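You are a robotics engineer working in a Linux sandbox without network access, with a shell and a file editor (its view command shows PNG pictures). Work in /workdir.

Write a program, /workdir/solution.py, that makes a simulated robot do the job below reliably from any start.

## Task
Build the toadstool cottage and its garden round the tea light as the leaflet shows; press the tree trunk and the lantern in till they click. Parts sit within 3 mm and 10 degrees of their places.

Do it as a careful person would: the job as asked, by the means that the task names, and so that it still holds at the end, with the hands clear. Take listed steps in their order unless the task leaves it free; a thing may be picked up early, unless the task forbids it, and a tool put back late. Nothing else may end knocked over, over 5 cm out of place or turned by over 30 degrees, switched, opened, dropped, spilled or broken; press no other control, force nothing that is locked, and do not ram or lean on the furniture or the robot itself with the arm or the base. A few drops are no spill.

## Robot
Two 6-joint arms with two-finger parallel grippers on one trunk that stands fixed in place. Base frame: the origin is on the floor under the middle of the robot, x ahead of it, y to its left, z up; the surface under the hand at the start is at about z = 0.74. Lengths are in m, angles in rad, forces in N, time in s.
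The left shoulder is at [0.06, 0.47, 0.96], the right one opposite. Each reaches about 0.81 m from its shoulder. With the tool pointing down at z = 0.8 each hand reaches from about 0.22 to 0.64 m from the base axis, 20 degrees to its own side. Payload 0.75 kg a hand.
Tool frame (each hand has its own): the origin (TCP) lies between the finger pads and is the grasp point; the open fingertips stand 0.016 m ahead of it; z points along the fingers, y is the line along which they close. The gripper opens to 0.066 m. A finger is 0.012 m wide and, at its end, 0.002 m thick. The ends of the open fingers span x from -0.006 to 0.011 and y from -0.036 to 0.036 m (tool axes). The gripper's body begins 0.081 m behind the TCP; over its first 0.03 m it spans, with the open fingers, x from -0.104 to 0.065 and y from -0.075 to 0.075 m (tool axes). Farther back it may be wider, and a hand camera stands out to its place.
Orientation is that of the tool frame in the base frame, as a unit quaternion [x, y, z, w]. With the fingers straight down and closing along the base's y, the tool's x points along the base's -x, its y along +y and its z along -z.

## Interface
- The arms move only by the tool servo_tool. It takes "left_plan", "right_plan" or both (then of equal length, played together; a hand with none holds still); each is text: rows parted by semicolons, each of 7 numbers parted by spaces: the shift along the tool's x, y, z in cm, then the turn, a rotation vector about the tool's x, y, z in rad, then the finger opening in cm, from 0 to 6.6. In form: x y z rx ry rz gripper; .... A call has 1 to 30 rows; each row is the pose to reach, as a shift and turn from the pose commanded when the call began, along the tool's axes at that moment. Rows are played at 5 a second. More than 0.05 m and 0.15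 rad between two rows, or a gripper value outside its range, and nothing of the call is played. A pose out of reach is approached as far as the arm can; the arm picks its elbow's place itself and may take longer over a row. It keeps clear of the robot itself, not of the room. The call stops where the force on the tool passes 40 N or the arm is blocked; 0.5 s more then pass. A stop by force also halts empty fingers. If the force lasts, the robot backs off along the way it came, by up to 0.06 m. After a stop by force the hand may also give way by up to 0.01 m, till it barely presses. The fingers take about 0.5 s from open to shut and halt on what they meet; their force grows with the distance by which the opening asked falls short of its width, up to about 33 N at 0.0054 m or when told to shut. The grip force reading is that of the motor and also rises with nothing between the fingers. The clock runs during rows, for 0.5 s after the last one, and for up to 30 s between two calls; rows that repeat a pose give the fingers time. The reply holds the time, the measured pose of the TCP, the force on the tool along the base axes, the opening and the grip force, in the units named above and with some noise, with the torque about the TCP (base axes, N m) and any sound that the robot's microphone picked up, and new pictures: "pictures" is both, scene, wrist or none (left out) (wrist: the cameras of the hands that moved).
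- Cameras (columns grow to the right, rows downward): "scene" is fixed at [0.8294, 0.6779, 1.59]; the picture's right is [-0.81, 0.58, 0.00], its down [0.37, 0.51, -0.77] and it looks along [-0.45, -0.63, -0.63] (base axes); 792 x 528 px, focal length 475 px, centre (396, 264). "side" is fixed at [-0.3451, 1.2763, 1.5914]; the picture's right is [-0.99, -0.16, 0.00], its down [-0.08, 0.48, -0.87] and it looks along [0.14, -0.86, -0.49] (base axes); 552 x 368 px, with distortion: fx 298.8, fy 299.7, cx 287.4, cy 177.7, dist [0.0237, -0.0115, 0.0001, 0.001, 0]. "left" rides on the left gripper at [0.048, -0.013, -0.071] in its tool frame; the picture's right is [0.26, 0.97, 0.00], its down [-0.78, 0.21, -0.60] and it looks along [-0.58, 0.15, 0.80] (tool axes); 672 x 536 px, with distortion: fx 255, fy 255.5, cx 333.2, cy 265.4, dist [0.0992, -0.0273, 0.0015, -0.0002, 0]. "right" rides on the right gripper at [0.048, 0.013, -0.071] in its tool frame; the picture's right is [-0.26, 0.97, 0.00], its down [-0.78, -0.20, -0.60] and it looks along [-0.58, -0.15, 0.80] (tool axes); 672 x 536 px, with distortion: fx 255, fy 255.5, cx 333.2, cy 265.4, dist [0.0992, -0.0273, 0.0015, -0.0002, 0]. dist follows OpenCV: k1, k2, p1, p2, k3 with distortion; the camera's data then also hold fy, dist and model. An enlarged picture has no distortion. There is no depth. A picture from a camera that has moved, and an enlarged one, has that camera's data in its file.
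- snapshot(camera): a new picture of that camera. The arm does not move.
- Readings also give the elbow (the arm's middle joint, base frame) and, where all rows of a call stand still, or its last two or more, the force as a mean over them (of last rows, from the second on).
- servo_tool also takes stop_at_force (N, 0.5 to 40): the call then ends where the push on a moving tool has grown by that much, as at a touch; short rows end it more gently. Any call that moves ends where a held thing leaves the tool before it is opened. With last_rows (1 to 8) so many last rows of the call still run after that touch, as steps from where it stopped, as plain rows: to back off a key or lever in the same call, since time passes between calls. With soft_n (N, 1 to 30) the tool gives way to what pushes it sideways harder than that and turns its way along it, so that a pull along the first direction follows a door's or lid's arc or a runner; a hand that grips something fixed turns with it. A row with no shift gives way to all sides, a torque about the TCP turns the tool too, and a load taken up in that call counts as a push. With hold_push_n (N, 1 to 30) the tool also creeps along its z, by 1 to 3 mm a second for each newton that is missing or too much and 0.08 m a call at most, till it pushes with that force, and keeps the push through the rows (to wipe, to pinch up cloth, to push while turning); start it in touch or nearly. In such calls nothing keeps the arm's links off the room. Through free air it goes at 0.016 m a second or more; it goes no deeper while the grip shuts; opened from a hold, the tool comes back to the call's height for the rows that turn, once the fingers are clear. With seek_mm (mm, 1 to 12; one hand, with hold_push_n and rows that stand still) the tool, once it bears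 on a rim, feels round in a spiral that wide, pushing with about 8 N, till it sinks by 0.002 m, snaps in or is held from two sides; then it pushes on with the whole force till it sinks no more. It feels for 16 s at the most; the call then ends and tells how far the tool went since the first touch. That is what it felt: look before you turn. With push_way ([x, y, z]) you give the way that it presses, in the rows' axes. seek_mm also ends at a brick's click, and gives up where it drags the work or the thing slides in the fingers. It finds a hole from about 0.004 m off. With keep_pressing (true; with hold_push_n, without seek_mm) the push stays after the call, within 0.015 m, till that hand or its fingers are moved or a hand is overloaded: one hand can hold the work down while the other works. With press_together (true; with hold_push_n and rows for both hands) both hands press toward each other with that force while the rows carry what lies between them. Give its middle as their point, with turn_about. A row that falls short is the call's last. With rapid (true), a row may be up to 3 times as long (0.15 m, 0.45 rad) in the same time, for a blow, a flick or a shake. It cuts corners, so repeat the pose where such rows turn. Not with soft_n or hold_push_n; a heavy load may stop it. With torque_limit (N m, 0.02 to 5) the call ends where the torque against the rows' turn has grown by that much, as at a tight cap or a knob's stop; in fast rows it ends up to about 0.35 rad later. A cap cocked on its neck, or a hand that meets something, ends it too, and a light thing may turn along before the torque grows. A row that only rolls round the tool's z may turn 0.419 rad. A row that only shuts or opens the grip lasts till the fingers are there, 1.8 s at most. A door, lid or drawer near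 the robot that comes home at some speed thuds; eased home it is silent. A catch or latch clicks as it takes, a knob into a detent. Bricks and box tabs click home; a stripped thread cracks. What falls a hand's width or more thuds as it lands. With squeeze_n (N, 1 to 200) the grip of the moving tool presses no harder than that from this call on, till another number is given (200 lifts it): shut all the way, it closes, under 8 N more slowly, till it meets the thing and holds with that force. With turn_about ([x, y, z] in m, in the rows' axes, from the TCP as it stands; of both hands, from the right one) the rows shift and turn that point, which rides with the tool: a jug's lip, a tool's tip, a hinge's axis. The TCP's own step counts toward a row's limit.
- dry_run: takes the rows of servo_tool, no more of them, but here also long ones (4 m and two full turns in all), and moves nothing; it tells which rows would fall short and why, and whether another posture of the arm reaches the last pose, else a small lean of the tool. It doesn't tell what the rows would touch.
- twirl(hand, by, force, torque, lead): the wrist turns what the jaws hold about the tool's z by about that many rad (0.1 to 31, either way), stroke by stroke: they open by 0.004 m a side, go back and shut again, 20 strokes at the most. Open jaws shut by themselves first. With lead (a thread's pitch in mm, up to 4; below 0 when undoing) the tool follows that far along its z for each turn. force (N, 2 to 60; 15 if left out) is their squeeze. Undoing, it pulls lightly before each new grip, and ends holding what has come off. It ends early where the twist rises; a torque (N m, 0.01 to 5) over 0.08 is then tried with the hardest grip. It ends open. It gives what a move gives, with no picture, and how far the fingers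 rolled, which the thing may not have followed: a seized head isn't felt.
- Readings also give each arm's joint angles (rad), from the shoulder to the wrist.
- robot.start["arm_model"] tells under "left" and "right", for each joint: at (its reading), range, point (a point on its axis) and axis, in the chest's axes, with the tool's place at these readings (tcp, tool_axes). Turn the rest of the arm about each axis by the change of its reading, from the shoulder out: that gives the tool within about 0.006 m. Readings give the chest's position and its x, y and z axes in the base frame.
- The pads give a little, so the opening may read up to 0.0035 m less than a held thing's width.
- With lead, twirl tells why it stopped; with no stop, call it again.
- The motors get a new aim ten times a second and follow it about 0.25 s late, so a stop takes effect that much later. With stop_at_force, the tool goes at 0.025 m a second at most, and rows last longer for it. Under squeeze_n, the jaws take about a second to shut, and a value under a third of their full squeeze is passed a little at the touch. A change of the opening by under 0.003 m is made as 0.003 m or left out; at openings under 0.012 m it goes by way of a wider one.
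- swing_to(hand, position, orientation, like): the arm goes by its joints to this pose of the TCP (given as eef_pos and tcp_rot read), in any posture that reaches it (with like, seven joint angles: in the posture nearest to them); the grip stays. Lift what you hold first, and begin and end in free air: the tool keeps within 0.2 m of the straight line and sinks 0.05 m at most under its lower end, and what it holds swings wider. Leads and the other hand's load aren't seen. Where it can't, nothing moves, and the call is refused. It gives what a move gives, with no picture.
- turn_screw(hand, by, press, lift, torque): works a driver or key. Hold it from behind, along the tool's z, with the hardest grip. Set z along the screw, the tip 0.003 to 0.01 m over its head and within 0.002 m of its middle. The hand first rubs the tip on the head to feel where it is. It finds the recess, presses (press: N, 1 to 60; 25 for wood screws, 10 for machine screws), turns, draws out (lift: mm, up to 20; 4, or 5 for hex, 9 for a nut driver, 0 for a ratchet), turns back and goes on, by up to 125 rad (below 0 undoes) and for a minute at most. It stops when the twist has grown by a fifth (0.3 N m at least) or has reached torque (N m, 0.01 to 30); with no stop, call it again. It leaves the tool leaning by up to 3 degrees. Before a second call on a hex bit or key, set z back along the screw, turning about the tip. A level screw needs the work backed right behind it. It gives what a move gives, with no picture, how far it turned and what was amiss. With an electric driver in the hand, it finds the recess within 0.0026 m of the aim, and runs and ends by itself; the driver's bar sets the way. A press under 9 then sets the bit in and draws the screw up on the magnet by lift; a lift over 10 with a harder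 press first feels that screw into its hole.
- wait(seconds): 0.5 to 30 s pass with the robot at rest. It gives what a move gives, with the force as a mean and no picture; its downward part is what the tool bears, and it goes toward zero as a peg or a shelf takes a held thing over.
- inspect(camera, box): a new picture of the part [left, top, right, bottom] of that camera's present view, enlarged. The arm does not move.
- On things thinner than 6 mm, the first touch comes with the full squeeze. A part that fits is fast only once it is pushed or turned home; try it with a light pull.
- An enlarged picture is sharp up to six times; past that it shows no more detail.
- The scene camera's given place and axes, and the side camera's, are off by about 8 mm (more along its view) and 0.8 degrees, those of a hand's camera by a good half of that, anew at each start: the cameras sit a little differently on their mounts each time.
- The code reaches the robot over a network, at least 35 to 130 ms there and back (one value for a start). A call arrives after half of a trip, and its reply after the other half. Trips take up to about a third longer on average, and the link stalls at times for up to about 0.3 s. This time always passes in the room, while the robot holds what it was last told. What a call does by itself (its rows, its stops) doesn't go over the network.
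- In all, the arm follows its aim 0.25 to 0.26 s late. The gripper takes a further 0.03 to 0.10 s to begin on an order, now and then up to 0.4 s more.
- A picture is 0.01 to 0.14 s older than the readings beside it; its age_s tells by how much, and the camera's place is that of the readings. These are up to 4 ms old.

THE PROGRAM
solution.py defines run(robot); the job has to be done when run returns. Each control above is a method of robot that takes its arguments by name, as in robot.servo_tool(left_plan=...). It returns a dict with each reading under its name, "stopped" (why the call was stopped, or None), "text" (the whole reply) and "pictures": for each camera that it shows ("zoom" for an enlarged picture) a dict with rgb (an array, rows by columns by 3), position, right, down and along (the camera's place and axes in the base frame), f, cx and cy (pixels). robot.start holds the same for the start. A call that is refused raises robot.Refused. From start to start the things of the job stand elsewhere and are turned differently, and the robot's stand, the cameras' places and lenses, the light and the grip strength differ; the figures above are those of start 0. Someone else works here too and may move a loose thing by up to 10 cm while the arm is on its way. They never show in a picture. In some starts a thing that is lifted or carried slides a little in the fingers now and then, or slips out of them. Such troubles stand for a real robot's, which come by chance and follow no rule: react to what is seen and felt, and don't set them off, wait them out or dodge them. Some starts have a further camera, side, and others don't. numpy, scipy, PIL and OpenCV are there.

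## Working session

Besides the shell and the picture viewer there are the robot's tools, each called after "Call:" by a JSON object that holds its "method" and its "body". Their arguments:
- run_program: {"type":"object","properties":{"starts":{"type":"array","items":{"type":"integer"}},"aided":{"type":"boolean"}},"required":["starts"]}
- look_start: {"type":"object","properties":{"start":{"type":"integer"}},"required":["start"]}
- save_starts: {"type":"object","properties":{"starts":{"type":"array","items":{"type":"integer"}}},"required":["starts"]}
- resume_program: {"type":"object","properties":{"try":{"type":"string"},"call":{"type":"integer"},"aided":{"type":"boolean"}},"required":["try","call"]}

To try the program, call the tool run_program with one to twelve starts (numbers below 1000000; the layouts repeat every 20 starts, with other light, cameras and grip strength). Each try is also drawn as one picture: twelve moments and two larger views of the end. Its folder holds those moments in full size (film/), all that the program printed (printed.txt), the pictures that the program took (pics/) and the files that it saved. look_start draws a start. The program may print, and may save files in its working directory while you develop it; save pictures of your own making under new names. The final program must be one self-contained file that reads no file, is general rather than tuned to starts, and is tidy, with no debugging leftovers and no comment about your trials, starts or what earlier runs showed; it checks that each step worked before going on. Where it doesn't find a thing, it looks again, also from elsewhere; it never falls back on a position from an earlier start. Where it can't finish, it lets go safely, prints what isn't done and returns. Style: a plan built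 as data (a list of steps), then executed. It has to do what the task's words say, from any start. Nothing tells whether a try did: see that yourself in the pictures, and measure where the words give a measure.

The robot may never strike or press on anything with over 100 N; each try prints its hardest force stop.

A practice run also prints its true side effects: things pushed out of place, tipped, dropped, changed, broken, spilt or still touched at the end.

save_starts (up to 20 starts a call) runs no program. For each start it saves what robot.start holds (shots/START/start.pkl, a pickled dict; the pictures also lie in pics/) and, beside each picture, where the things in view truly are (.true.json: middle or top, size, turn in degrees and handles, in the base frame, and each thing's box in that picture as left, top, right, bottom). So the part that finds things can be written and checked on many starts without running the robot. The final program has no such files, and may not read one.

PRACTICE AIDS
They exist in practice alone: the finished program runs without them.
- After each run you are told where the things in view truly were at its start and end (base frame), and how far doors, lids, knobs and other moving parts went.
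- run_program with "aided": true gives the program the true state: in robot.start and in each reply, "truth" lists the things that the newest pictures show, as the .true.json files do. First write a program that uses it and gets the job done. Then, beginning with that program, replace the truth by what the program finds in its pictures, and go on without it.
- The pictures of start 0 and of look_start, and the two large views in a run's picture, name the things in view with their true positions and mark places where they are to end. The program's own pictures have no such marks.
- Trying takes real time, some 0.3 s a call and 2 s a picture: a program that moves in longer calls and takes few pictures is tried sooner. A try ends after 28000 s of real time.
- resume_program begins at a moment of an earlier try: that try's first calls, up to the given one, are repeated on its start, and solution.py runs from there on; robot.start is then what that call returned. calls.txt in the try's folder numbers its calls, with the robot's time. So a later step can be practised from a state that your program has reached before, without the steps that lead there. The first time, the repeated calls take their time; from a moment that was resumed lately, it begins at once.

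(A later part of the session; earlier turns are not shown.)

```bash
cd /workdir; cat src/i_world.py src/k_crew.py
```

```text
# ---------------------------------------------------------------- finding things

MAT_SIZE, MAT_THICKNESS = np.array([0.32, 0.68]), 9 * MM
WORKSPACE = np.array([[0.2, -0.52], [0.76, 0.48]])
DOUBTFUL, CONFIRMED, CLEAR = 0.35, 0.5, 0.7     # scores of a fit
IN_SIGHT = 60       # outline points that have to be in view for a fit to tell anything


class Thing(Body):
    def __init__(self, name, T):
        super().__init__(KINDS[name].shape, T)
        self.name, self.kind = name, KINDS[name]
        self.host = None        # the thing that it has been built into
        self.seat = None        # its pose in the frame of that thing
        self.moves = 0          # how often it has been put down on the mat
        self.views = []         # that have shown it since it last moved

    def straighten(self):
        """Gives a built thing the lean and the height of its seat, which pictures of a small part of it tell poorly."""
        seat = self.host.T @ self.seat
        R = shortest_turn(self.T[:3, 2], seat[:3, 2]) @ self.T[:3, :3]
        self.T = pose(R, [*(self.centre - R @ self.shape.centre)[:2], seat[2, 3]])

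    def strays(self, goal, angle, distance):
        """Whether it is turned or shifted by more than this from a pose that looks like the goal."""
        goal = self.kind.nearest(goal, self.T)
        return norm(difference(goal, self.T)[:3]) > angle or norm(apply(goal, self.shape.centre) - self.centre) > distance


class Volume:
    """For each cell of a box over the table, the share of the views that show each paint there."""
    STEP = 3 * MM
    PAINTS = sorted({kind.paint for kind in KINDS.values()} | {"mat"})

    def __init__(self, views, bounds, top):
        xs, ys = (np.arange(low, high, self.STEP) for low, high in np.transpose(bounds))
        self.axes = xs, ys, np.arange(-6 * MM, top, self.STEP)
        votes = np.zeros([len(axis) for axis in self.axes] + [len(self.PAINTS) + 1], np.float32)
        for view in views:
            likeness = self.likeness(view)
            for k, z in enumerate(self.axes[2]):
                pixels = view.level_map(xs, ys, z)
                away = (xs[:, None] - view.eye[0]) ** 2 + (ys - view.eye[1]) ** 2
                i, j = np.nonzero(view.shows(pixels) & (away < min(0.36, 3 * (view.eye[2] - z)) ** 2))
                u, v = (pixels[i, j] / 2 + 0.25).astype(int).T
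                votes[i, j, k] += likeness[v, u]
        votes /= np.maximum(votes[..., -1:] + 0.5, 2.5)
        self.shares = dict(zip(self.PAINTS, np.moveaxis(votes, -1, 0)))

    def likeness(self, view):
        """Per pixel of the halved picture: how like each paint it is and, last, whether it is free of the fingers."""
        tone = tones(cv2.resize(view.rgb, None, fx=0.5, fy=0.5, interpolation=cv2.INTER_AREA) * np.float32(view.balance))
        apart = np.stack([unlikeness(tone, PAINTS[paint]) for paint in self.PAINTS + ["table"]], -1)
        like = np.clip(1 + (apart.min(-1, keepdims=True) - apart) / 2, 0, 1) / (1 + (apart / 3.5) ** 4)
        like[..., :-1] *= np.clip(0.3 + (apart[..., -1:] - apart[..., :-1]) / 1.5, 0, 1)
        like[..., -1] = 1
        for finger in view.screens:
            for piece in finger.shape.pieces:
                corners = cv2.convexHull(np.int32(view.project(apply(finger.T, piece.points * MM)) / 2))
                like[cv2.fillConvexPoly(np.zeros(like.shape[:2], np.uint8), corners, 1) > 0] = 0
        return like

    def point(self, cell):
        return np.array([axis[k] for axis, k in zip(self.axes, cell)])

    def peaks(self, paint, size):
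        """The places where a lump of this paint and size is likeliest, best first."""
        smooth = ndimage.gaussian_filter(self.shares[paint], size / 3.5 / self.STEP, mode="nearest", truncate=2.5)
        width = 2 * int(size.max() / self.STEP) + 5
        smooth -= ndimage.uniform_filter(smooth, (width, width, 1))
        cells = np.argwhere((smooth == ndimage.maximum_filter(smooth, 5)) & (smooth > 0.1))
        return [self.point(cell) for cell in cells[np.argsort(-smooth[tuple(cells.T)])]]

    def best_shift(self, paint, points, shifts):
        """Of these shifts, the one that puts the points most into the paint, and the share that they get."""
        share = self.shares[paint]
        cells = np.round((points + shifts[:, None] - self.point((0, 0, 0))) / self.STEP).astype(int)
        means = share[tuple(np.clip(cells, 0, np.array(share.shape) - 1).T)].mean(0) - 3 * shifts[:, 2] - 0.5 * norm(shifts)
        return shifts[means.argmax()], means.max()

    def erase(self, body, margin=4 * MM, rest=0.0):
        """Fades the paints in and round a body that accounts for them."""
        corners = apply(body.T, body.shape.points)
        window = tuple(slice(*np.searchsorted(axis, (low - margin, high + margin)))
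                       for axis, low, high in zip(self.axes, corners.min(0), corners.max(0)))
        points = np.stack(np.meshgrid(*(axis[part] for axis, part in zip(self.axes, window)), indexing="ij"), -1)
        near = np.array([body.shape.distance(layer.reshape(-1, 3)) < margin for layer in apply(inverse(body.T), points)], bool)
        for share in self.shares.values():
            share[window][near.reshape(points.shape[:3])] *= rest

    def mat(self):
        """The mat's least and greatest corner."""
        shares = ndimage.uniform_filter(self.shares["mat"][..., 2], np.round(MAT_SIZE / self.STEP).astype(int), mode="constant")
        middle = self.point(np.unravel_index(shares.argmax(), shares.shape))
        return np.array([middle - MAT_SIZE / 2, middle + MAT_SIZE / 2])

    def leaflets(self, beyond):
        """Wedges over the large white areas beyond this x, where a leaflet leans away on its stand."""
        white = ndimage.binary_opening((self.shares["white"][..., 0] > 0.4) & (self.axes[0] > beyond)[:, None], np.ones((3, 3)))
        areas, count = ndimage.label(ndimage.binary_dilation(white, iterations=2))
        wedges = []
        for cells in (np.argwhere(white & (areas == k + 1)) for k in range(count)):
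            if np.ptp(cells[:, 1]) * self.STEP > 0.08:
                foot = np.array([[*self.point(cell), -MAT_THICKNESS] for cell in cells[ConvexHull(cells).vertices]])
                corners = np.vstack([foot, *(foot + (0.18, y, z) for y in (-0.12, 0.12) for z in (0, 0.18))])
                wedges.append(Body(Shape([solid("white", corners / MM)]), np.eye(4)))
        return wedges


def best_views(views, point, count, others=()):
    """Those of the views that show the point from near by and from different sides."""
    probes = point + np.array([(0, 0, 0), (1, 0, 1), (-1, 0, 1), (0, 1, 1), (0, -1, 1)]) * 6 * MM

    def clear(view):
        return (view.shows(view.project(point), 10) and (point - view.eye) @ view.T[:3, 2] > 0.03
                and np.any([body.hides(view.eye, probes) for body in [*view.screens, *others]], axis=0).mean() < 0.5)
    left, chosen = [view for view in views if clear(view)], []
    while left and len(chosen) < count:
        left.sort(key=lambda view: norm(view.eye - point) * (1 + sum(
            np.exp(-angle_between(view.eye - point, other.eye - point) / 0.35) for other in chosen)))
        chosen.append(left.pop(0))
    return chosen


class World:
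    """The mat with the leaflets behind it, and the things that have been found."""

    def __init__(self, mat=WORKSPACE, leaflets=()):
        self.mat, self.leaflets, self.things = mat, list(leaflets), []
        corners = np.c_[mat, [-MAT_THICKNESS, 0]]
        self.slab = Body(Shape([block("mat", *((corners - corners.mean(0)) / MM))]), pose(p=corners.mean(0)))

    def named(self, name):
        return [thing for thing in self.things if thing.name == name]

    def move(self, thing, T):
        """Gives a thing a new pose, and takes along what has been built into it."""
        thing.T = T
        for other in self.things:
            if other.host is thing:
                self.move(other, T @ other.seat)

    def join(self, part, host, seats):
        """Counts a part as built into the nearest of these seats of the host."""
        part.host, part.seat = host, min(seats, key=lambda T: norm(apply(host.T @ T, part.shape.centre) - part.centre))
        self.things = [thing for thing in self.things if thing is not part] + [part]
        self.move(part, host.T @ part.seat)

    def floor(self, points, margin=2 * MM):
        """The height of the mat or the table under each point."""
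        over = ((points[..., :2] > self.mat[0] - margin) & (points[..., :2] < self.mat[1] + margin)).all(-1)
        return np.where(over, 0, -MAT_THICKNESS)

    def around(self, point, reach, but=()):
        return [body for body in self.things + self.leaflets
                if body not in but and norm(body.centre - point) < body.shape.radius + reach]

    def screens(self, point, but=()):
        """What may hide a thing at this point."""
        return self.around(point, 0.12, but) + [self.slab] * bool(self.floor(point, -0.04) < 0)

    def in_sight(self, thing, views):
        outlines = [visible_outline(view, thing, self.screens(thing.centre, [thing]), 5) for view in views]
        return sum(len(outline[0]) for outline in outlines if outline) >= IN_SIGHT

    def guesses(self, kind, rests, place, volume):
        """Likely poses of a kind that rests in one of these ways with its painted part near the place."""
        painted = kind.painted
        probes = np.random.default_rng(0).permutation(painted.wire)[:120]
        probes = np.clip(probes, painted.low + 2 * MM, painted.high - 2 * MM)
        steps = np.linspace(-1, 1, 11) * max(0.5 * min(painted.radius, 0.06), 6 * MM)
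        rises = np.arange(0, max(place[2] + 12 * MM, 10 * MM), 3 * MM)[-18:]
        shifts = np.array(np.meshgrid(steps, steps, rises)).reshape(3, -1).T
        found = []
        for rest in rests:
            for yaw in np.arange(0, 360 / kind.turns if rest in (FOOT, HEAD) else 360, 15):
                R = rot_z(yaw * DEG) @ shortest_turn(rest, -UP)
                height = self.floor(place, -8 * MM) - (kind.shape.points @ R[2]).min()
                T = pose(R, [*(place - R @ painted.centre)[:2], height])
                shift, _ = volume.best_shift(kind.paint, apply(T, probes), shifts)
                shift, share = volume.best_shift(kind.paint, apply(T, probes), shift + shifts[::len(rises)] * (1, 1, 0) / 4)
                found.append((share, shifted(T, shift)))
        return [T for _, T in sorted(found, key=lambda entry: -entry[0])[:160 if rests[1:] else 24 if kind.turns == ROUND else 12]]

    def recognise(self, kind, rests, place, volume, views):
        """The best fit of a kind whose painted part lies about at this place; the lists of rests are tried in turn."""
        shape, others = kind.shape, self.screens(place)
        views, prior = best_views(views, place, 7, others), certainty(12 * DEG, 6 * MM)
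        best, spacing = Fit(np.eye(4), prior, 0.0, 0), 5 + 3 * (shape.radius > 0.04)

        def refined(T):
            return fit_body(shape, T, views, prior, (4, 2.5, 1.5, 0.8), others, spacing=spacing)

        for some in rests if len(views) > 1 else ():
            rough = [fit_body(shape, T, views[:4], prior, (7, 4, 2), others, spacing=1.5 * spacing)
                     for T in self.guesses(kind, some, place, volume)]
            best = max([best] + [refined(fit.T) for fit in sorted(rough, key=trust)[-3 - len(rough) // 25:]], key=trust)
            if trust(best) > 0.65:
                break
        middle, random = pose(p=shape.centre), np.random.default_rng(0)
        for _ in range(2 if trust(best) > 0.6 * DOUBTFUL else 0):
            best = max([best] + [refined(best.T @ middle @ pose(R) @ inverse(middle)) for R in kind.mistakes], key=evidence)
            if trust(best) > 0.62:
                break
            for step in random.normal(size=(12, 6)) * np.repeat([0.12, 3 * MM + 0.03 * shape.radius], 3):
                best = max(best, refined(nudged(best.T @ middle, step) @ inverse(middle)), key=trust)
        return best

    def find(self, name, count, volume, views, doubtful=(), fallen=False):
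        """Looks for so many more things of a kind, and takes the likeliest into the world; doubtful ones compete by their trust."""
        kind, found = KINDS[name], dict(doubtful)
        size, rests = kind.painted.high - kind.painted.low, [[rest] for rest in kind.rests] + [kind.tilts] * bool(fallen and kind.grips)
        for place in volume.peaks(kind.paint, size)[:count + 3]:
            place[2] = max(place[2], self.floor(place) + 0.35 * size.min())
            if any(body.distance(place[None], 1) < 2 * MM for body in [*self.things, *found] if body not in doubtful):
                continue
            fit = self.recognise(kind, rests, place, volume, views)
            thing = Thing(name, fit.T)
            rivals = [other for other in found if other.gap(thing, MM) < 0]
            sunk = any(body.distance(apply(fit.T, kind.painted.wire), 1) < -4 * MM for body in self.things)
            if trust(fit) > max([DOUBTFUL] + [found[other] for other in rivals]) and not sunk:
                found = {other: value for other, value in found.items() if other not in rivals} | {thing: trust(fit)}
            if sum(value > CONFIRMED for value in found.values()) >= count:
                break
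        things = sorted(found, key=found.get)[::-1][:count]
        self.things = self.things + things
        for thing in things:
            thing.views = best_views(views, thing.centre, 4, self.screens(thing.centre, [thing]))
            volume.erase(thing)

    def built_on(self, thing):
        """The thing and all that it carries."""
        return [thing] + [part for other in self.things if other.host is thing for part in self.built_on(other)]

    def confirm(self, thing, views):
        """The trust that a thing is about where it should be, which a built one keeps unless it is seen to be gone."""
        others = self.screens(thing.centre, [thing])
        views = best_views(views, thing.centre, 7, [other for other in others if other not in self.built_on(thing)])
        fit = fit_body(thing.shape, thing.T, views, certainty(3 * DEG, 2 * MM), (4, 2.5, 1.5, 0.8), others)
        if thing.host:
            return fit.score + 0.2 + (fit.count < IN_SIGHT)
        if trust(fit) > DOUBTFUL:
            self.move(thing, fit.T)
            thing.views = views[:4]
        return trust(fit)

    def trace(self, thing, volume, views):
        """Finds a thing that may have been pushed and turned with all that it carries."""
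        painted, prior = thing.kind.painted, certainty((DEG, DEG, 15 * DEG), (0.02, 0.02, MM))
        best = Fit(thing.T, prior, DOUBTFUL, IN_SIGHT)
        places = [thing.centre, *volume.peaks(thing.kind.paint, painted.high - painted.low)[:2]]
        for T in [nudged(thing.T, np.r_[0, 0, yaw * DEG, (place - thing.centre)[:2], 0]) for place in places for yaw in range(-45, 46, 15)]:
            near = best_views(views, T[:3, 3], 6)
            for reaches in ((16, 12, 8, 6), (5, 3), (2, 1.5, 0.8)):
                self.move(thing, T)
                fit = fit_body(thing.shape, T, near, prior, reaches, self.screens(thing.centre, [thing]), spacing=8)
                T = fit.T
            best = max(best, fit, key=trust)
        self.move(thing, best.T)
        if best.score == DOUBTFUL:
            raise Mishap(f"the {thing.name} has not been found again")

    def update(self, volume, views):
        """Keeps the things that the views show at their places, and looks for all the others."""
        for leaflet in self.leaflets:
            volume.erase(leaflet, 0)
            volume.erase(leaflet, 0.04, 0.5)
        volume.erase(self.slab, -MM)
        for thing in self.things:
            if not thing.host and len(self.built_on(thing)) > 1 and self.confirm(thing, views) < CONFIRMED:
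                self.trace(thing, volume, views)
        fallen = bool(self.things)
        for sparing in (True, False):       # a built part may be hidden by a loose one that has yet to be found
            trusts = {thing: self.confirm(thing, views) for thing in self.things if len(self.built_on(thing)) == 1}
            unsure = [thing for thing, value in trusts.items() if value <= CONFIRMED]
            spared = [thing for thing in unsure if thing.host and sparing]
            for thing in self.things:
                if thing not in unsure:
                    volume.erase(thing)
            self.things = [thing for thing in self.things if thing not in unsure or thing in spared]
            for name, kind in KINDS.items():
                doubtful = {thing: trusts[thing] for thing in unsure if thing.name == name and thing not in spared and trusts[thing] > DOUBTFUL}
                if len(self.named(name)) < kind.count:
                    self.find(name, kind.count - len(self.named(name)), volume, views, doubtful, fallen)
            if not spared:
                break


# ---------------------------------------------------------------- two arms that move about and look

# For the left arm, mirrored for the right: x, y, and the tool's azimuth, tilt and roll in degrees.
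SURVEY = [(0.3, 0.2, 60, 10, 60), (0.45, 0.25, 90, 25, 30), (0.55, 0.25, 30, 10, -60), (0.35, 0.35, -30, 10, -60),
          (0.3, 0.1, -60, 10, -30), (0.5, 0.05, -30, 40, 0), (0.55, 0.25, 0, 10, 60), (0.55, 0.35, -60, 10, 0),
          (0.5, 0.1, -120, 25, 0), (0.5, 0.15, -120, 10, 0), (0.4, 0.35, -120, 10, -60), (0.45, 0.4, -60, 40, 0)]
SURVEY_HEIGHT = 0.16
BASE_AREA = np.array([[0.33, -0.27], [0.72, 0.22]])
STOREY = 25 * MM            # the steps in which a way is raised till it is free
ARM_MARGIN = 35 * MM        # the room that one arm leaves the other


def column(aim, height):
    """Aims that lead straight up, or as nearly so as the arm can, till the tool is at this height."""
    aims = [aim]
    while len(aims) < 14 and forward(aims[-1])[2, 3] + SHOULDER_HEIGHT - MAT_HEIGHT < height:
        T = forward(aims[-1])
        higher = backward(shifted(T, STOREY * UP))
        straight = np.isfinite(strain(higher)) and np.abs(higher - aims[-1]).max() < 0.3
        aims.append(higher if straight else aims[-1] - np.eye(6)[1] * STOREY / norm(T[:2, 3]))
    return aims


@cache
def outlooks():
    """Axes of the tool, each with a vector from its camera to a point that it sees well."""
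    grid = np.meshgrid(np.arange(-180, 180, 20), (5, 20, 35, 50, 65), np.arange(-90, 91, 30), (-8, -35, -52), (0.12, 0.16, 0.2, 0.24, 0.29))
    *angles, sight, distance = (values.ravel() for values in grid)
    R = leaning(*np.multiply(angles, DEG))
    return R, (R @ spin(1, sight * DEG))[..., 2] * distance[:, None]


def promise(view, body, others):
    """The information on a body's pose that an enlarged picture from this view would give."""
    outline = visible_outline(view, body, others, 1.5)
    if outline is None:
        return np.zeros((6, 6))
    points, outward, _ = outline
    J = np.c_[np.cross(points - body.T[:3, 3], outward), outward]
    return 0.05 * J.T @ J / (0.2 * MM) ** 2


def doubt_of(information):
    """How far the foot of a thing may be off, with some regard to its lean."""
    covariance = np.linalg.inv(information + certainty(5 * DEG, 3 * MM))
    return np.sqrt(np.diag(covariance) @ [0.015 ** 2, 0.015 ** 2, 0.003 ** 2, 1, 1, 1])


class Crew:
    def __init__(self, robot):
        self.arms = [Arm(robot, side) for side in ("left", "right")]
        self.world, self.surveys = World(), 0
        self.random = np.random.default_rng(0)

    def other(self, arm):
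        return self.arms[arm is self.arms[0]]

    def is_free(self, arm, angles, margin, avoid=(), apart=ARM_MARGIN):
        """Whether the arm and its load have this much room at these readings, and stay so far apart from the other arm."""
        bodies = arm.bodies(angles, arm.opening if arm.held else WIDE_OPEN)
        tool = bodies[2].T
        bodies += [Body(arm.held.shape, tool @ arm.grip)] if arm.held else fingers(tool, 0.0)
        return (clears_stand(angles) and corners(*bodies)[:, 2].min() >= margin
                and room(bodies, self.world.around(tool[:3, 3], 0.25, [arm.held]), margin) >= margin
                and room(bodies, [*self.other(arm).bodies(), *avoid], apart) >= apart)

    def way(self, arm, goal, apart):
        """Rows that rise from the arm's aim over whatever stands before the goal, and rows that go on from there."""
        for height in np.arange(0.05, 0.33, STOREY):
            up, down = column(arm.aim, height), column(goal, height)[::-1]
            if any(room(arm.bodies(aim + sag(aim)), self.other(arm).bodies(), apart) < apart for aim in up[1:] + down):
                break
            over = np.linspace(down[0], up[-1], int(1.5 * rows_between(np.array([up[-1], down[0]]))[0]) + 2)
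            if all(self.is_free(arm, aim + sag(aim), 22 * MM, apart=apart) for aim in over):
                return eased(up), [*eased([up[-1], down[0]]), *eased(down)]
        raise NoWay(f"there is no free way for the {arm.side} arm")

    def steady(self, arm):
        """Makes the arm's aim known again after a stop, in free air."""
        if not arm.aim_known:
            arm.play([arm.aim, *eased(column(arm.aim, 0.17))])
            arm.swing(arm.aim)

    def follow(self, arm, aims, span=None, apart=ARM_MARGIN, **options):
        """Finds a way to the first of these aims and plays them; the fingers go to the span once they are clear."""
        if np.isnan(aims).any():
            raise NoWay(f"a pose is out of the {arm.side} arm's reach")
        self.steady(arm)
        rise, rest = self.way(arm, aims[0], apart)
        if span not in (None, arm.span) and len(rise):
            arm.play(rise)
            rise = []
        arm.play([*rise, *rest, *aims[1:]], span, **options)

    def travel(self, arm, tool, axis=UP, **options):
        """Brings the tool to about this pose, coming down the axis."""
        self.follow(arm, arm.descent(tool, axis), **options)

    def park(self, arm):
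        """Takes the arm to its rest; where room is short, the other arm goes first, or they pass more closely."""
        other = self.other(arm)
        for apart, mover in product((ARM_MARGIN, 22 * MM, 10 * MM), [arm] if other.held else [arm, other, arm]):
            if not (arm.rests or mover.rests):
                with suppress(NoWay):
                    self.follow(mover, [REST], apart=apart)
        if not arm.rests:
            raise NoWay(f"the {arm.side} arm has no way to its rest")

    def look(self, arm, points):
        """A wide picture and an enlarged one round these points."""
        view = arm.look()
        view.screens = view.screens + self.other(arm).bodies()
        close = arm.enlarge(points)
        view.tints = close.tints = TINTS
        return [view, close]

    def watch(self, arm, body, first, avoid=()):
        """Takes the arm to where its camera adds most to what the first view tells of the body."""
        point, mount = apply(body.T, body.shape.centre * (1, 1, 0.7)), arm.calibration.mount
        others = self.world.screens(point, [body]) + self.other(arm).bodies()
        R, sights = outlooks()
        tools = np.tile(np.eye(4), (len(R), 1, 1))
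        tools[:, :3, :3], tools[:, :3, 3] = R, point - sights - R @ mount[:3, 3]
        angles = arm.calibration.angles(tools)
        effort = 0.1 * strain(angles) + norm(sights) / 0.3
        rank = effort + (unit(sights) @ unit(point - first.eye)) ** 2 + self.random.random(len(R)) * 0.5
        chosen = np.nonzero(np.isfinite(rank) & (tools[:, 2, 3] > 0.03) & (point[2] - sights[:, 2] > 0.07))[0]
        for probe in apply(body.T, self.random.choice(body.shape.wire, 8)):
            rank[chosen] += 0.3 * np.any([other.hides(probe, point - sights[chosen]) for other in others], axis=0)
        for obstacle in [*self.other(arm).bodies(), *avoid]:
            local = inverse(obstacle.T) @ tools[chosen]
            points = corners(*hand(np.eye(4), WIDE_OPEN)) @ np.swapaxes(local[:, :3, :3], 1, 2) + local[:, None, :3, 3]
            chosen = chosen[obstacle.shape.distance(points.reshape(-1, 3)).reshape(points.shape[:2]).min(1) > ARM_MARGIN]
        known, options = promise(first, body, others), []
        for i in chosen[np.argsort(rank[chosen])]:
            if self.is_free(arm, angles[i], 23 * MM, avoid):
                doubt = doubt_of(known + promise(arm.foresee(tools[i]), body, others))
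                options.append((np.log(doubt) + 0.6 * effort[i], i))
                if len(options) == 40:
                    break
        for _, i in sorted(options):
            with suppress(NoWay):
                return self.follow(arm, [angles[i] - sag(angles[i])] * 4, WIDE_OPEN, pictures="wrist")
        raise NoWay(f"the {arm.side} arm has no place to look from")

    def measure(self, thing, views, doubt, earlier=()):
        """Fits a thing to new views and earlier ones, starting from about where it should be, and moves it there."""
        others, prior, middle = self.world.screens(thing.centre, [thing]), certainty(*doubt), pose(p=thing.shape.centre)
        best = fit_body(thing.shape, thing.T, [*earlier, *views], prior, others=others)
        for k, step in enumerate(self.random.normal(size=(24, 6)) * np.repeat(doubt, 3)):
            if k < 6 or best.score < CLEAR:
                origin, scale, reaches = (thing.T, 1.5, (5, 3, 2, 1, 0.6)) if k % 2 else (best.T, 0.5, (2, 1, 0.6, 0.6))
                start = nudged(origin @ middle, step * scale) @ inverse(middle)
                best = max(best, fit_body(thing.shape, start, [*earlier, *views], prior, reaches, others, thing.T), key=evidence)
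        if fit_body(thing.shape, best.T, views, certainty(0.3 * DEG, 0.2 * MM), (0.6,), others).score < DOUBTFUL:
            raise Mishap(f"the {thing.name} is not where it was expected")
        self.world.move(thing, thing.kind.nearest(best.T, thing.T))
        return best

    def anchor(self, views, thing):
        """Shifts the views from one camera till they show the thing just where it is."""
        others = self.world.screens(thing.centre, [thing])
        seen = fit_body(thing.shape, thing.T, views, certainty(0.1 * DEG, 0.5 * MM), (1, 0.6), others).T
        for view in views:
            view.T = thing.T @ inverse(seen) @ view.T

    def tour(self, arm):
        """Pictures from all over the arm's side of the mat; every later tour takes them from somewhat different places."""
        views = []
        for entry in SURVEY:
            x, y, azimuth, tilt, roll = entry + self.random.uniform(-1, 1, 5) * (0.03, 0.04, 25, 5, 20) * (self.surveys > 0)
            R = leaning(-arm.sign * azimuth * DEG, tilt * DEG, -arm.sign * roll * DEG)
            aims = [backward(pose(R, np.array([x, -arm.sign * y, MAT_HEIGHT + SURVEY_HEIGHT + rise]) - arm.socket)) for rise in (0, 0.03, 0.06)]
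            for aim in aims:
                if aim[2] > 0.4 and self.is_free(arm, aim + sag(aim), 22 * MM):
                    with suppress(NoWay):
                        self.follow(arm, [aim] * 3, WIDE_OPEN, pictures="wrist")
                        views.append(arm.look())
                        break
        self.park(arm)
        return [arm.locate(view) for view in views]

    def agree_on_origin(self, tours):
        """Makes both arms count the grid's cells from one origin, by where each of them sees the base."""
        worlds = World(), World()
        for world, views in zip(worlds, tours):
            world.find("base", 1, Volume(views, BASE_AREA, 0.025), views)
            if not world.things:
                raise Mishap("the base has not been found")
        apart = worlds[0].things[0].T[:3, 3] - worlds[1].things[0].T[:3, 3]
        self.arms[1].calibration.shift(np.round(apart / CELL) * CELL * (1, 1, 0))
        for view in tours[1]:
            self.arms[1].locate(view)

    def survey(self):
        """Looks over the whole mat, and brings the world up to date."""
        tours = [self.tour(arm) for arm in self.arms]
        self.surveys += 1
        if not self.world.things:
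            self.agree_on_origin(tours)
        views = tours[0] + tours[1]
        volume = Volume(views, WORKSPACE, 0.125 if self.world.things else 0.055)
        if not self.world.things:
            mat = volume.mat()
            self.world = World(mat, volume.leaflets(mat[1, 0] + 0.01))
        self.world.update(volume, views)
        for view in views:
            view.blurs.clear()
```

```bash
cd /workdir; cat src/d_parts.py src/j_plan.py
```

```text
# ---------------------------------------------------------------- the kit, in millimetres from the middle of each foot

LAWN_TOP = 20.0
PLINTH = np.array([12.0, 24.0])
TREE_HOLE, LANTERN_HOLE = (20.0, -54.0), (-26.0, -62.0)
FENCE_PLACES = [((-34.0, 62.0), -28 * DEG), ((-42.0, -18.0), 0.0)]
SPOT_LEAN = 28 * DEG


def ring_of(piece, count):
    return [piece.moved(rot_z(2 * np.pi * k / count)) for k in range(count)]


def hole(radius, x, y, z):
    return disc("hole", radius).moved(p=(x, y, z))


def base_shape():
    fence_holes = [np.r_[place, 0] + rot_z(yaw) @ [0, y, 0] for place, yaw in FENCE_PLACES for y in (-14, 14)]
    stones = [(-27, 24, 0.0), (-38, 22, 0.31), (-49, 25, -0.16)]
    return Shape([lathe("brown", [(61, 0, 0), (61, 8.6, 1)], 35, 64), lathe("lawn", [(58, 8, 0), (58, LAWN_TOP, 3.9)], 35, 64),
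                  block("stone", (*(PLINTH - 20.3), 17), (*(PLINTH + 20.3), 26), 2)]
                 + [hole(2.32, x, y, 19.2) for x, y, _ in fence_holes]
                 + [hole(2.82, *place, 19.2) for place in (TREE_HOLE, LANTERN_HOLE)]
                 + [mark("stone", circle(24) * (4.1, 6.8)).moved(rot_z(yaw), (x, y, 20.4)) for x, y, yaw in stones])


def light_shape():
    return Shape([lathe("white", [(15, 0, 0.3), (15, 16.4, 0.7)]),
                  lathe("flame", [(2.14, 16.4, 0), (3.9, 22, 0), (2.85, 26.6, 0), (0.68, 31.1, 0)], count=16)])


def wall_shape():
    """The door's slot faces -x, the windows' slots face along y."""
    def side(slot, sill):
        return [block("cream", (21, -28.1, 0), (28.1, 28.1, sill), 1.5),
                block("cream", (21, slot, 0), (28.1, 28.1, 50), 1.5), block("cream", (21, -slot, 0), (28.1, -28.1, 50), 1.5)]
    sides = [side(0, 50)[:1], side(10, 22), side(11.1, 6.4), side(10, 22)]
    return Shape([piece.moved(rot_z(k * 90 * DEG)) for k, pieces in enumerate(sides) for piece in pieces])


def panel(colour, half_width, core, height):
    """Two faces, square to x, with a groove between them for the wall."""
    face = block(colour, (4.05, -half_width, 0), (7, half_width, height), 1.1)
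    return ring_of(face, 2) + [block(colour, (-4.5, -core, 0), (4.5, core, height), 0.4)]


def on_face(piece, y, z):
    return piece.moved(rot_y(90 * DEG) @ rot_z(90 * DEG), (7.3, y, z))


def door_shape():
    return Shape(panel("brown", 14, 10.4, 35.5) + [on_face(disc("yellow", 4.3), 0, 27.4), on_face(disc("yellow", 2.4), 9, 14.7)])


def window_shape():
    panes = [block("yellow", (x * 6.5, y, z - 3.2), (x * 7.35, y * 9, z + 3.2)) for x in (-1, 1) for y in (-1, 1) for z in (6.05, 14.5)]
    return Shape(panel("blue", 13, 9.4, 20.5) + panes)


def roof_shape():
    profile = [(45.4, 0), (46.1, 2.5), (45.45, 7), (43, 13), (38.1, 19), (31.5, 24), (23.4, 28), (7, 31)]
    return Shape([lathe("red", [(r, z, 0) for r, z in profile], count=56), lathe("brown", [(7.5, 30, 0), (7.5, 50, 0.8)], count=24)]
                 + ring_of(disc("hole", 2.4).moved(rot_y(SPOT_LEAN), (26.5, 0, 25.6)), 4))


def peg(colour, radius, length):
    return lathe(colour, [(radius - 0.9, 0, 0), (radius, 1.3, 0), (radius, length, 0)], count=16)


def spot_shape():
    return Shape([peg("wood", 1.96, 12), lathe("white", [(8.3, 11.75, 1.76), (8.3, 20.1, 2.98)], count=32)])


def trunk_shape():
    return Shape([peg("wood", 2.5, 11.5), lathe("brown", [(7.7, 11, 0.5), (6.7, 30.9, 0.5)], count=24),
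                  lathe("wood", [(2, 30, 0), (2, 71.5, 0), (1.06, 72.8, 0)], count=16)])


def tier_shape(colour, skirt, cone, lobe, bore):
    """skirt: radius and height of the solid foot; lobe: how far the nine lobes reach, their radius and height."""
    reach, radius, height = lobe
    lobes = ring_of(lathe(colour, [(radius, 0, 1), (radius, height, 2.5)], count=16).moved(p=(reach - radius, 0, 0)), 9)
    pieces = [lathe(colour, [(skirt[0], 0, 1), (*skirt, 2)], count=27), lathe(colour, [(r, z, 0) for r, z in cone], count=27)]
    return Shape(pieces + lobes + ([hole(2.6, 0, 0, cone[-1][1] - 0.4)] if bore else []))


def fence_shape():
    """It runs along y."""
    posts = [block("white", (-3.57, y - 4.36, 9.3), (3.57, y + 4.36, 36.2), 2.7) for y in (-14, 0, 14)]
    rails = [block("white", (-2, -19.95, z - 2.24), (2, 19.95, z + 2.24), 1) for z in (17.3, 27.4)]
    return Shape(posts + rails + [peg("wood", 1.96, 10).moved(p=(0, y, 0)) for y in (-14, 14)])


def lantern_shape():
    return Shape([peg("wood", 2.5, 11.5), lathe("iron", [(6.07, 11.15, 0.5), (6.07, 16.3, 1.5)], count=24),
                  lathe("iron", [(3.2, 16, 0), (3.2, 38.5, 0)], count=16),
                  lathe("yellow", [(6.36, 38.1, 0.5), (6.97, 51.4, 0)], count=24),
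                  lathe("iron", [(8.6, 51.4, 0.3), (2.6, 57.2, 0)], count=24)])


@dataclass
class Kind:
    shape: Shape
    paint: str              # by which it is looked for
    count: int
    turns: int              # how often it repeats itself round its z axis
    rests: list             # those of its own directions that may point down when it lies about
    grips: list = ()        # the point between the fingertips, the axis they close along, its width, a cost
    mistakes: list = ()     # turns about its middle after which it looks much the same
    firm_grips: list = ()   # in which the fingers bear on a shoulder when they press
    leans: list = ()        # directions that may point down when it is let go, and from which it tips onto its foot

    @property
    def layovers(self):
        """The ways in which it may be put down: things on pegs lie, the others stand."""
        return [rest for rest in self.rests if rest[0]][-1:] if "wood" in self.shape.colours else [FOOT]

    @property
    def makeshifts(self):
        """Worse ways in which it may be put down."""
        return [rest for rest in (*self.leans, *self.rests) if rest not in (FOOT, *self.layovers)]

    @property
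    def tilts(self):
        """Directions of its own, any of which may point down when it has fallen against something."""
        counts = {polar: max(round(12 * np.sin(polar) / self.turns), 1) for polar in np.arange(20, 180, 22) * DEG}
        return [tuple(rot_z(2 * np.pi * k / count / self.turns) @ rot_y(polar) @ FOOT) for polar, count in counts.items() for k in range(count)]

    def settled(self, T):
        """The pose on the mat into which it sinks when it is let go at T."""
        rests = [T[:3, :3] @ rot_z(2 * np.pi * k / self.turns) @ unit(rest) for rest in self.rests for k in range(self.turns)]
        points = apply(T, self.shape.points)
        lowest = points[points[:, 2].argmin()]
        T = pose(shortest_turn(min(rests, key=UP.dot), -UP), lowest) @ shifted(T, -lowest)
        return shifted(T, -UP * apply(T, self.shape.points)[:, 2].min())

    def nearest(self, goal, T):
        """Of the poses that look like the goal, the one that is nearest to T."""
        M = goal[:3, :3].T @ T[:3, :3]
        yaw, period = np.arctan2(M[1, 0] - M[0, 1], M[0, 0] + M[1, 1]), 2 * np.pi / self.turns
        return goal @ pose(rot_z(yaw if self.turns == ROUND else np.round(yaw / period) * period))

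    @cached_property
    def painted(self):
        return Shape([piece for piece in self.shape.pieces if piece.colour == self.paint])


ROUND = 36
FOOT, HEAD, FACE, BACK, EDGE, OTHER_EDGE = (0, 0, -1), (0, 0, 1), (1, 0, 0), (-1, 0, 0), (0, 1, 0), (0, -1, 0)
TIER_LEANS = [(0.7, 0, -1), (1.6, 0, -1)]
HALF_TURN, CUBE_TURNS = [rot_z(np.pi)], Rotation.create_group("O").as_matrix()


def across(*levels, period=10, cost=0.0):
    """Grips across the axis of a round thing, each given by its height and the width there."""
    return [((0, 0, z), rot_z(a * DEG)[:, 1], width, cost) for z, width in levels for a in range(0, period, 10)]


def panel_grips(height, aside, width):
    return ([((0, y, height - 4), FACE, 14, abs(y) * 0.03) for y in (-aside, 0, aside)]
            + [((0, 0, z), EDGE, width, 1.5) for z in (height - 4, height / 2)])


WALL_GRIPS = ([((0, 0, 14), EDGE, 56.2, 0.0)]
              + [((x, 0, z), EDGE, 56.2, 0.3) for x in (-18, 18) for z in (24, 42)]
              + [((0, y, z), FACE, 56.2, 0.3) for y in (-19, 19) for z in (24, 42)] + [((24.55, 0, 44), FACE, 7.1, 1.0)])
FENCE_GRIPS = ([((0, y, 31.5), FACE, 7.1, abs(y) * 0.02) for y in (-14, 0, 14)]
               + [((x, 0, 28), EDGE, 39.9, 0.5 + abs(x) * 0.2) for x in (-2.5, 0, 2.5)])
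POST_GRIPS = across((21, 6.4))
LANTERN_GRIPS = across((16, 12.1), (45, 13.5), (53, 17)) + POST_GRIPS + [((0, 0, 28.6), axis, 57.2, 1.5) for axis in (HEAD, FOOT)]
SPOT_GRIPS = across((17, 16.6)) + across((14, 16.6), cost=0.5) + across((6, 3.9), cost=1.5)

KINDS = {
    "base": Kind(base_shape(), "lawn", 1, 1, [FOOT], mistakes=HALF_TURN),
    "roof": Kind(roof_shape(), "red", 1, 4, [FOOT], across((45, 15), period=90)),
    "rack": Kind(Shape([block("rack", (-16, -93.2, 0), (16, 93.2, 14), 1)]), "rack", 2, 2, [FOOT]),
    "block": Kind(Shape([block("rack", (-17, -17.5, 0), (17, 17.5, 14), 1)]), "rack", 1, 4, [FOOT]),
    "wall": Kind(wall_shape(), "cream", 1, 1, [FOOT, FACE, BACK, EDGE, OTHER_EDGE], WALL_GRIPS, CUBE_TURNS),
    "tea light": Kind(light_shape(), "flame", 1, ROUND, [FOOT, FACE], across((13, 30), (9, 30))),
    "large tier": Kind(tier_shape("dark green", (22, 8.3), [(20.4, 7), (12, 14.5), (4, 15.7)], (23.4, 8.5, 8.6), True),
                       "dark green", 1, 9, [FOOT, (0.4, 0, 1)], across((6.5, 46), period=40), leans=TIER_LEANS),
    "medium tier": Kind(tier_shape("green", (17.1, 8.2), [(15.9, 7), (7.8, 13.6), (3.8, 15)], (18.3, 5.8, 8.6), True),
                        "green", 1, 9, [FOOT, (0.5, 0, 1)], across((6.5, 36), period=40), leans=TIER_LEANS),
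    "small tier": Kind(tier_shape("light green", (12.1, 7.8), [(11.2, 7), (3.35, 23.3), (2, 24.3)], (13.3, 3.6, 8.6), False),
                       "light green", 1, 9, [FOOT, (1, 0, 0.55)], across((6.5, 26.5), period=40), leans=TIER_LEANS[:1]),
    "window": Kind(window_shape(), "blue", 2, 2, [FOOT, FACE, EDGE], panel_grips(20.5, 6, 26)),
    "door": Kind(door_shape(), "brown", 1, 1, [FOOT, BACK, FACE, EDGE, OTHER_EDGE], panel_grips(35.5, 7, 28), HALF_TURN),
    "lantern": Kind(lantern_shape(), "yellow", 1, ROUND, [(1, 0, -0.063), FOOT], LANTERN_GRIPS, firm_grips=POST_GRIPS),
    "trunk": Kind(trunk_shape(), "brown", 1, ROUND, [FOOT, FACE], across((28, 13.8), (22, 14.4))),
    "fence": Kind(fence_shape(), "white", 2, 2, [FOOT, FACE], FENCE_GRIPS),
    "spot": Kind(spot_shape(), "white", 4, ROUND, [FOOT, HEAD, FACE, (1, 0, -0.55)], SPOT_GRIPS),
}


# ---------------------------------------------------------------- what goes where

@dataclass
class Step:
    part: str
    host: str               # the thing that takes the part
    seats: list             # a pose in the host's frame for each such part
    depth: float            # how far it slides along its own axis to get there
    drop: float = 0.0       # how far above its seat it may be let go
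    click: bool = False


def seat(x, y, z, yaw=0.0):
    return pose(rot_z(yaw), np.array([x, y, z]) * MM)


SPOT_SEATS = [pose(rot_z(k * 90 * DEG)) @ seat(26.5, 0, 25.6) @ pose(rot_y(SPOT_LEAN)) @ seat(0.25, 0, -10.35) for k in range(4)]
WINDOW_SEATS = [seat(0, y, 22, 90 * DEG) for y in (-24.55, 24.55)]
FENCE_SEATS = [seat(*place, LAWN_TOP - 10.2, yaw) for place, yaw in FENCE_PLACES]

PLAN = [
    Step("tea light", "base", [seat(*PLINTH, LAWN_TOP)], 6 * MM, 3 * MM),
    Step("wall", "base", [seat(*PLINTH, LAWN_TOP)], 7 * MM, 2 * MM),
    Step("door", "wall", [seat(-24.55, 0, 6.4, 180 * DEG)], 43.6 * MM, 21 * MM),
    Step("window", "wall", WINDOW_SEATS, 28 * MM, 21 * MM),
    Step("roof", "wall", [seat(0, 0, 43.1)], 7 * MM),
    Step("spot", "roof", SPOT_SEATS, 10.35 * MM, 3 * MM),
    Step("trunk", "base", [seat(*TREE_HOLE, LAWN_TOP - 11)], 11 * MM, click=True),
    Step("large tier", "trunk", [seat(0, 0, 30.9, -90 * DEG)], 42 * MM, 18 * MM),
    Step("medium tier", "trunk", [seat(0, 0, 46.6, -90 * DEG)], 26.2 * MM, 12 * MM),
    Step("small tier", "trunk", [seat(0, 0, 61.6, -90 * DEG)], 11.2 * MM, 3 * MM),
    Step("fence", "base", FENCE_SEATS, 9.3 * MM, 3 * MM),
    Step("lantern", "base", [seat(*LANTERN_HOLE, LAWN_TOP - 11.15)], 11.15 * MM, click=True),
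]


# ---------------------------------------------------------------- choosing grips
# A leeway from 0 to 1 gives up more and more of the margins that a plan should have.

SPARE_TRAVEL = np.array([0.12, 0.055, 0.12, 0.12, 0.12, 0.12])      # of each joint


class Grasps:
    """Poses of the tool in a thing's frame, with the width between the fingers and a cost."""

    def __init__(self, shape, entries):
        self.shape = shape
        self.T, self.width, self.cost = (np.array(column) for column in zip(*entries))
        self.fitting = {}

    def fits(self, i):
        """Whether the shut fingers meet the thing with their tips first."""
        if i not in self.fitting:
            thing = Body(self.shape, np.eye(4))
            self.fitting[i] = min(body.gap(thing, MM) for body in hand(self.T[i], self.width[i])) > -0.8 * MM
        return self.fitting[i]


@cache
def grasps_of(name, firm=False):
    entries = []
    for point, axis, width, cost in firm and KINDS[name].firm_grips or KINDS[name].grips:
        for side in (1, -1) if KINDS[name].turns == 1 else (1,):
            y = side * np.array(axis, float)
            for angle in np.arange(0, 360, 7.5) * DEG:
                z = turn(y * angle) @ (FACE if y[2] else FOOT)
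                R = np.c_[np.cross(y, z), y, z]
                entries.append((pose(R, np.array(point) * MM - R @ PAD), width * MM, cost))
    return Grasps(KINDS[name].shape, entries)


def strain(angles, leeway=0.0):
    """What a posture costs: little in the middle of the arm's reach, infinite where it won't do."""
    stretch, roll, pitch = angles[..., 2], np.abs(angles[..., 3]), angles[..., 4]
    fine = (np.minimum(angles - LOWEST, HIGHEST - angles) > SPARE_TRAVEL * (1 - 0.7 * leeway)).all(-1) & clears_stand(angles)
    fine &= (stretch > 0.7 - 0.3 * leeway) & (pitch > 0.25 - 0.1 * leeway) & (roll < 2.1 + 0.3 * leeway)
    cost = 3 * np.maximum(1.15 - stretch, 0) ** 2 + 8 * np.maximum(0.6 - pitch, 0) ** 2 + 0.15 * roll ** 2 + 0.03 * angles[..., 5] ** 2
    return np.where(fine, cost, np.inf)


def headroom(world, tools, opening):
    """The heights of the fingers and of the palm above the mat or the table, for an array of tool poses."""
    tips = FINGER.points + np.multiply.outer(opening, (0, 0.5, 0))[..., None, :]
    heights = []
    for local in (np.concatenate([tips, tips * (1, -1, 1)], -2), PALM.points):
        points = local @ np.swapaxes(tools[:, :3, :3], 1, 2) + tools[:, None, :3, 3]
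        heights.append((points[..., 2] - world.floor(points)).min(1))
    return heights


def room(bodies, obstacles, limit):
    return min([body.gap(other, limit) for body in bodies for other in obstacles], default=limit)


@dataclass
class Pose:
    """A pose at which a thing is taken or let go, so far above where it rests."""
    T: np.ndarray
    axis: np.ndarray        # along which it comes and goes
    run: float = 0.0        # how far along the axis the hand has to find its way
    drop: float = 0.0
    cost: float = 0.0
    final: bool = False     # whether it is the thing's seat


class Station:
    """What each grasp costs an arm for a thing at one of several poses; room round the hand is checked on demand."""

    def __init__(self, world, arm, thing, grasps, poses, leeway=0.0):
        self.world, self.arm, self.thing, self.grasps = world, arm, thing, grasps
        self.least_room, self.last_resort = 0.3 - 0.25 * leeway, leeway >= 0.9
        turns = [pose(rot_z(2 * np.pi * k / thing.kind.turns)) for k in range(thing.kind.turns)]
        self.poses = [replace(entry, T=entry.T @ T) for entry in poses for T in turns]
        self.tools = np.array([shifted(entry.T, entry.axis * entry.drop) for entry in self.poses])[:, None] @ grasps.T
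        self.costs, self.openings = np.full(self.tools.shape[:2], np.inf), {}
        s, i = np.nonzero((self.tools[..., 2, 2] < 0.1 * leeway - 0.3) & (np.abs(self.tools[..., 2, 1]) < 0.5 + 0.1 * leeway))
        if len(s):
            tools = self.tools[s, i]
            tips, palm = headroom(world, tools, grasps.width[i] + 8 * MM)
            above = tools.copy()
            above[:, :3, 3] += np.array([entry.axis * (entry.run + 20 * MM) for entry in self.poses])[s]
            cost = np.maximum(strain(arm.calibration.angles(tools), leeway), strain(arm.calibration.angles(above), leeway + 0.3))
            cost += 4.8 * (1 + tools[:, 2, 2]) ** 2 + 4 * tools[:, 2, 1] ** 2
            cost += np.clip(1 - tips / (3 * MM), 0, 1) ** 2 + np.clip(1 - palm / 0.025, 0, 1) ** 2
            cost += np.array([entry.cost for entry in self.poses])[s]
            self.costs[s, i] = np.where((tips > (0.5 - leeway) * MM) & (palm > (6 - 3 * leeway) * MM), cost, np.inf)

    def check(self, s, i):
        """Chooses how far the fingers open, and adds the cost of the room that this leaves."""
        entry, tool, width = self.poses[s], self.tools[s, i], self.grasps.width[i]
        self.openings[s, i], best = None, 0.0
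        if self.grasps.fits(i):
            thing, obstacles = Body(self.thing.shape, entry.T), self.world.around(tool[:3, 3], 0.16, [self.thing])
            rises = np.arange(0, entry.run + 24 * MM, 7 * MM)
            brush = 1.5 * MM * (self.last_resort and not entry.run)     # how far a finger may push a neighbour aside
            for play in np.multiply([11] + [21] * int(width < 7 * MM) + [6.5] + [4.5] * int(brush > 0), MM):
                opening = min(max(width + play, 13 * MM), WIDE_OPEN)
                least = min(1.0, (opening - width) / (9 * MM))
                for rise in rises:
                    *tips, palm = hand(shifted(tool, entry.axis * rise), opening)
                    shut = fingers(shifted(tool, entry.axis * rise), width) if rise < 8 * MM and entry.run else []
                    wanted = 4 * MM + min(rise / 5, 2.5 * MM)
                    least = min(least, (room(tips + shut, obstacles, wanted) + brush) / wanted, room(tips, [thing], 3 * MM) / (3 * MM))
                    if least > max(best, self.least_room) and rise in (rises[0], rises[-1]):
                        least = min(least, room([palm], [*obstacles, thing], 0.018) / 0.018)
                    if least <= max(best, self.least_room):
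                        break
                if least > max(best, self.least_room):
                    self.openings[s, i], best = opening, least
                if best > 0.72:
                    break
        else:
            self.costs[:, i] = np.inf
        self.costs[s, i] += 5 * (1 - best) ** 2 if best else np.inf


@dataclass
class Hold:
    pose: Pose
    tool: np.ndarray
    width: float
    opening: float


@dataclass
class Leg:
    """One grasp that takes a thing through some stations."""
    cost: float
    arm: Arm = None
    holds: list = ()


def cost_of(leg):
    return leg.cost


def best_leg(stations, limit=np.inf):
    grasps = stations[0].grasps
    for _ in range(1500):
        totals = grasps.cost + sum(station.costs.min(0) for station in stations)
        i = totals.argmin()
        if not totals[i] < limit:
            break
        chosen = [(station, station.costs[:, i].argmin()) for station in stations]
        unchecked = [(station, s) for station, s in chosen if (s, i) not in station.openings]
        if not unchecked:
            holds = [Hold(station.poses[s], station.tools[s, i], grasps.width[i], station.openings[s, i]) for station, s in chosen]
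            return Leg(totals[i], stations[0].arm, holds)
        station, s = unchecked[-1]
        station.check(s, i)
    return Leg(np.inf)


def seat_poses(step, seats):
    drops = np.linspace(0, step.drop, int(np.ceil(step.drop / (3 * MM))) + 1)
    return [Pose(T, T[:3, 2], step.depth - drop, drop, drop / 0.012, True) for T in seats for drop in drops]


def free_places(world, thing):
    """A few places on the mat where there is room to put a thing down and take it anew."""
    xs, ys = (np.arange(low + 0.05, high - 0.05, 0.015) for low, high in world.mat.T)
    places = np.array([(x, y, 0.005) for x in xs for y in ys])
    others = [other for other in world.things if other is not thing]
    free = np.min([other.shape.distance(apply(inverse(other.T), places)) for other in others], axis=0) - thing.shape.radius
    merit = np.minimum(free, 0.045) - 0.06 * np.abs(places[:, 0] - 0.38)
    return [places[(merit - 0.15 * np.abs(places[:, 1] - y)).argmax()] * (1, 1, 0) for y in (0.0, 0.14, -0.14)]


def layovers(world, thing, rests, drop=0.0, cost=0.0):
    """Poses in which a thing may be put down on the mat, with one of these directions of its own pointing down."""
    poses, kind = [], thing.kind
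    for place in free_places(world, thing):
        for rest in rests:
            for yaw in np.arange(0, 360 / kind.turns if rest == FOOT else 360, 30) * DEG:
                R = rot_z(yaw) @ shortest_turn(rest, -UP)
                T = pose(R, [*(place - R @ kind.shape.centre)[:2], -(kind.shape.points @ R[2]).min()])
                poses.append(Pose(T, UP, MM, drop, cost))
    return poses


def resting_poses(world, thing):
    """Poses in which a thing may be put down, the better ways first."""
    return layovers(world, thing, thing.kind.layovers), layovers(world, thing, thing.kind.makeshifts, cost=3.5)


def direct_leg(world, arms, thing, stops, leeway, firm=False):
    """The best leg by either arm through one pose of each of the stops."""
    grasps = grasps_of(thing.name, firm)
    return min((best_leg([Station(world, arm, thing, grasps, poses, leeway) for poses in stops]) for arm in arms), key=cost_of)


def first_leg(world, arms, thing, start, goals, leeway):
    """The leg that takes a thing from the start to one of the goals, or to a layover if that makes it easier."""
    grasps = grasps_of(thing.name)
    starts, ends = ([Station(world, arm, thing, grasps, poses, leeway) for arm in arms] for poses in ([start], goals))
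    best = min(map(best_leg, zip(starts, ends)), key=cost_of)
    if best.cost <= 4 + sum(min(best_leg([station], best.cost).cost for station in stations) for stations in (starts, ends)):
        return best

    def bound(sides):
        return sum(min((grasps.cost + a.costs.min(0) + b.costs.min(0)).min() for a, b in side) for side in sides)

    for poses in resting_poses(world, thing):
        options = []
        for layover in poses:
            stops = [[replace(layover, T=T, cost=1.5 + thing.moves)] for T in (layover.T, thing.kind.settled(layover.T))]
            middles = [Station(world, arm, thing, grasps, stops[0], leeway) for arm in arms]
            restarts = [Station(world, arm, thing, grasps, stops[1], leeway) for arm in arms] if thing.kind.leans else middles
            options.append((list(zip(starts, middles)), list(zip(restarts, ends))))
        for _ in range(6):
            options.sort(key=bound)
            for sides in options[:4]:
                if bound(sides) < best.cost - 0.3:
                    there, on = (min((best_leg(pair, best.cost) for pair in side), key=cost_of) for side in sides)
                    best = min(best, replace(there, cost=there.cost + on.cost), key=cost_of)
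            options = options[4:]
        if best.holds:
            break
    return best
```

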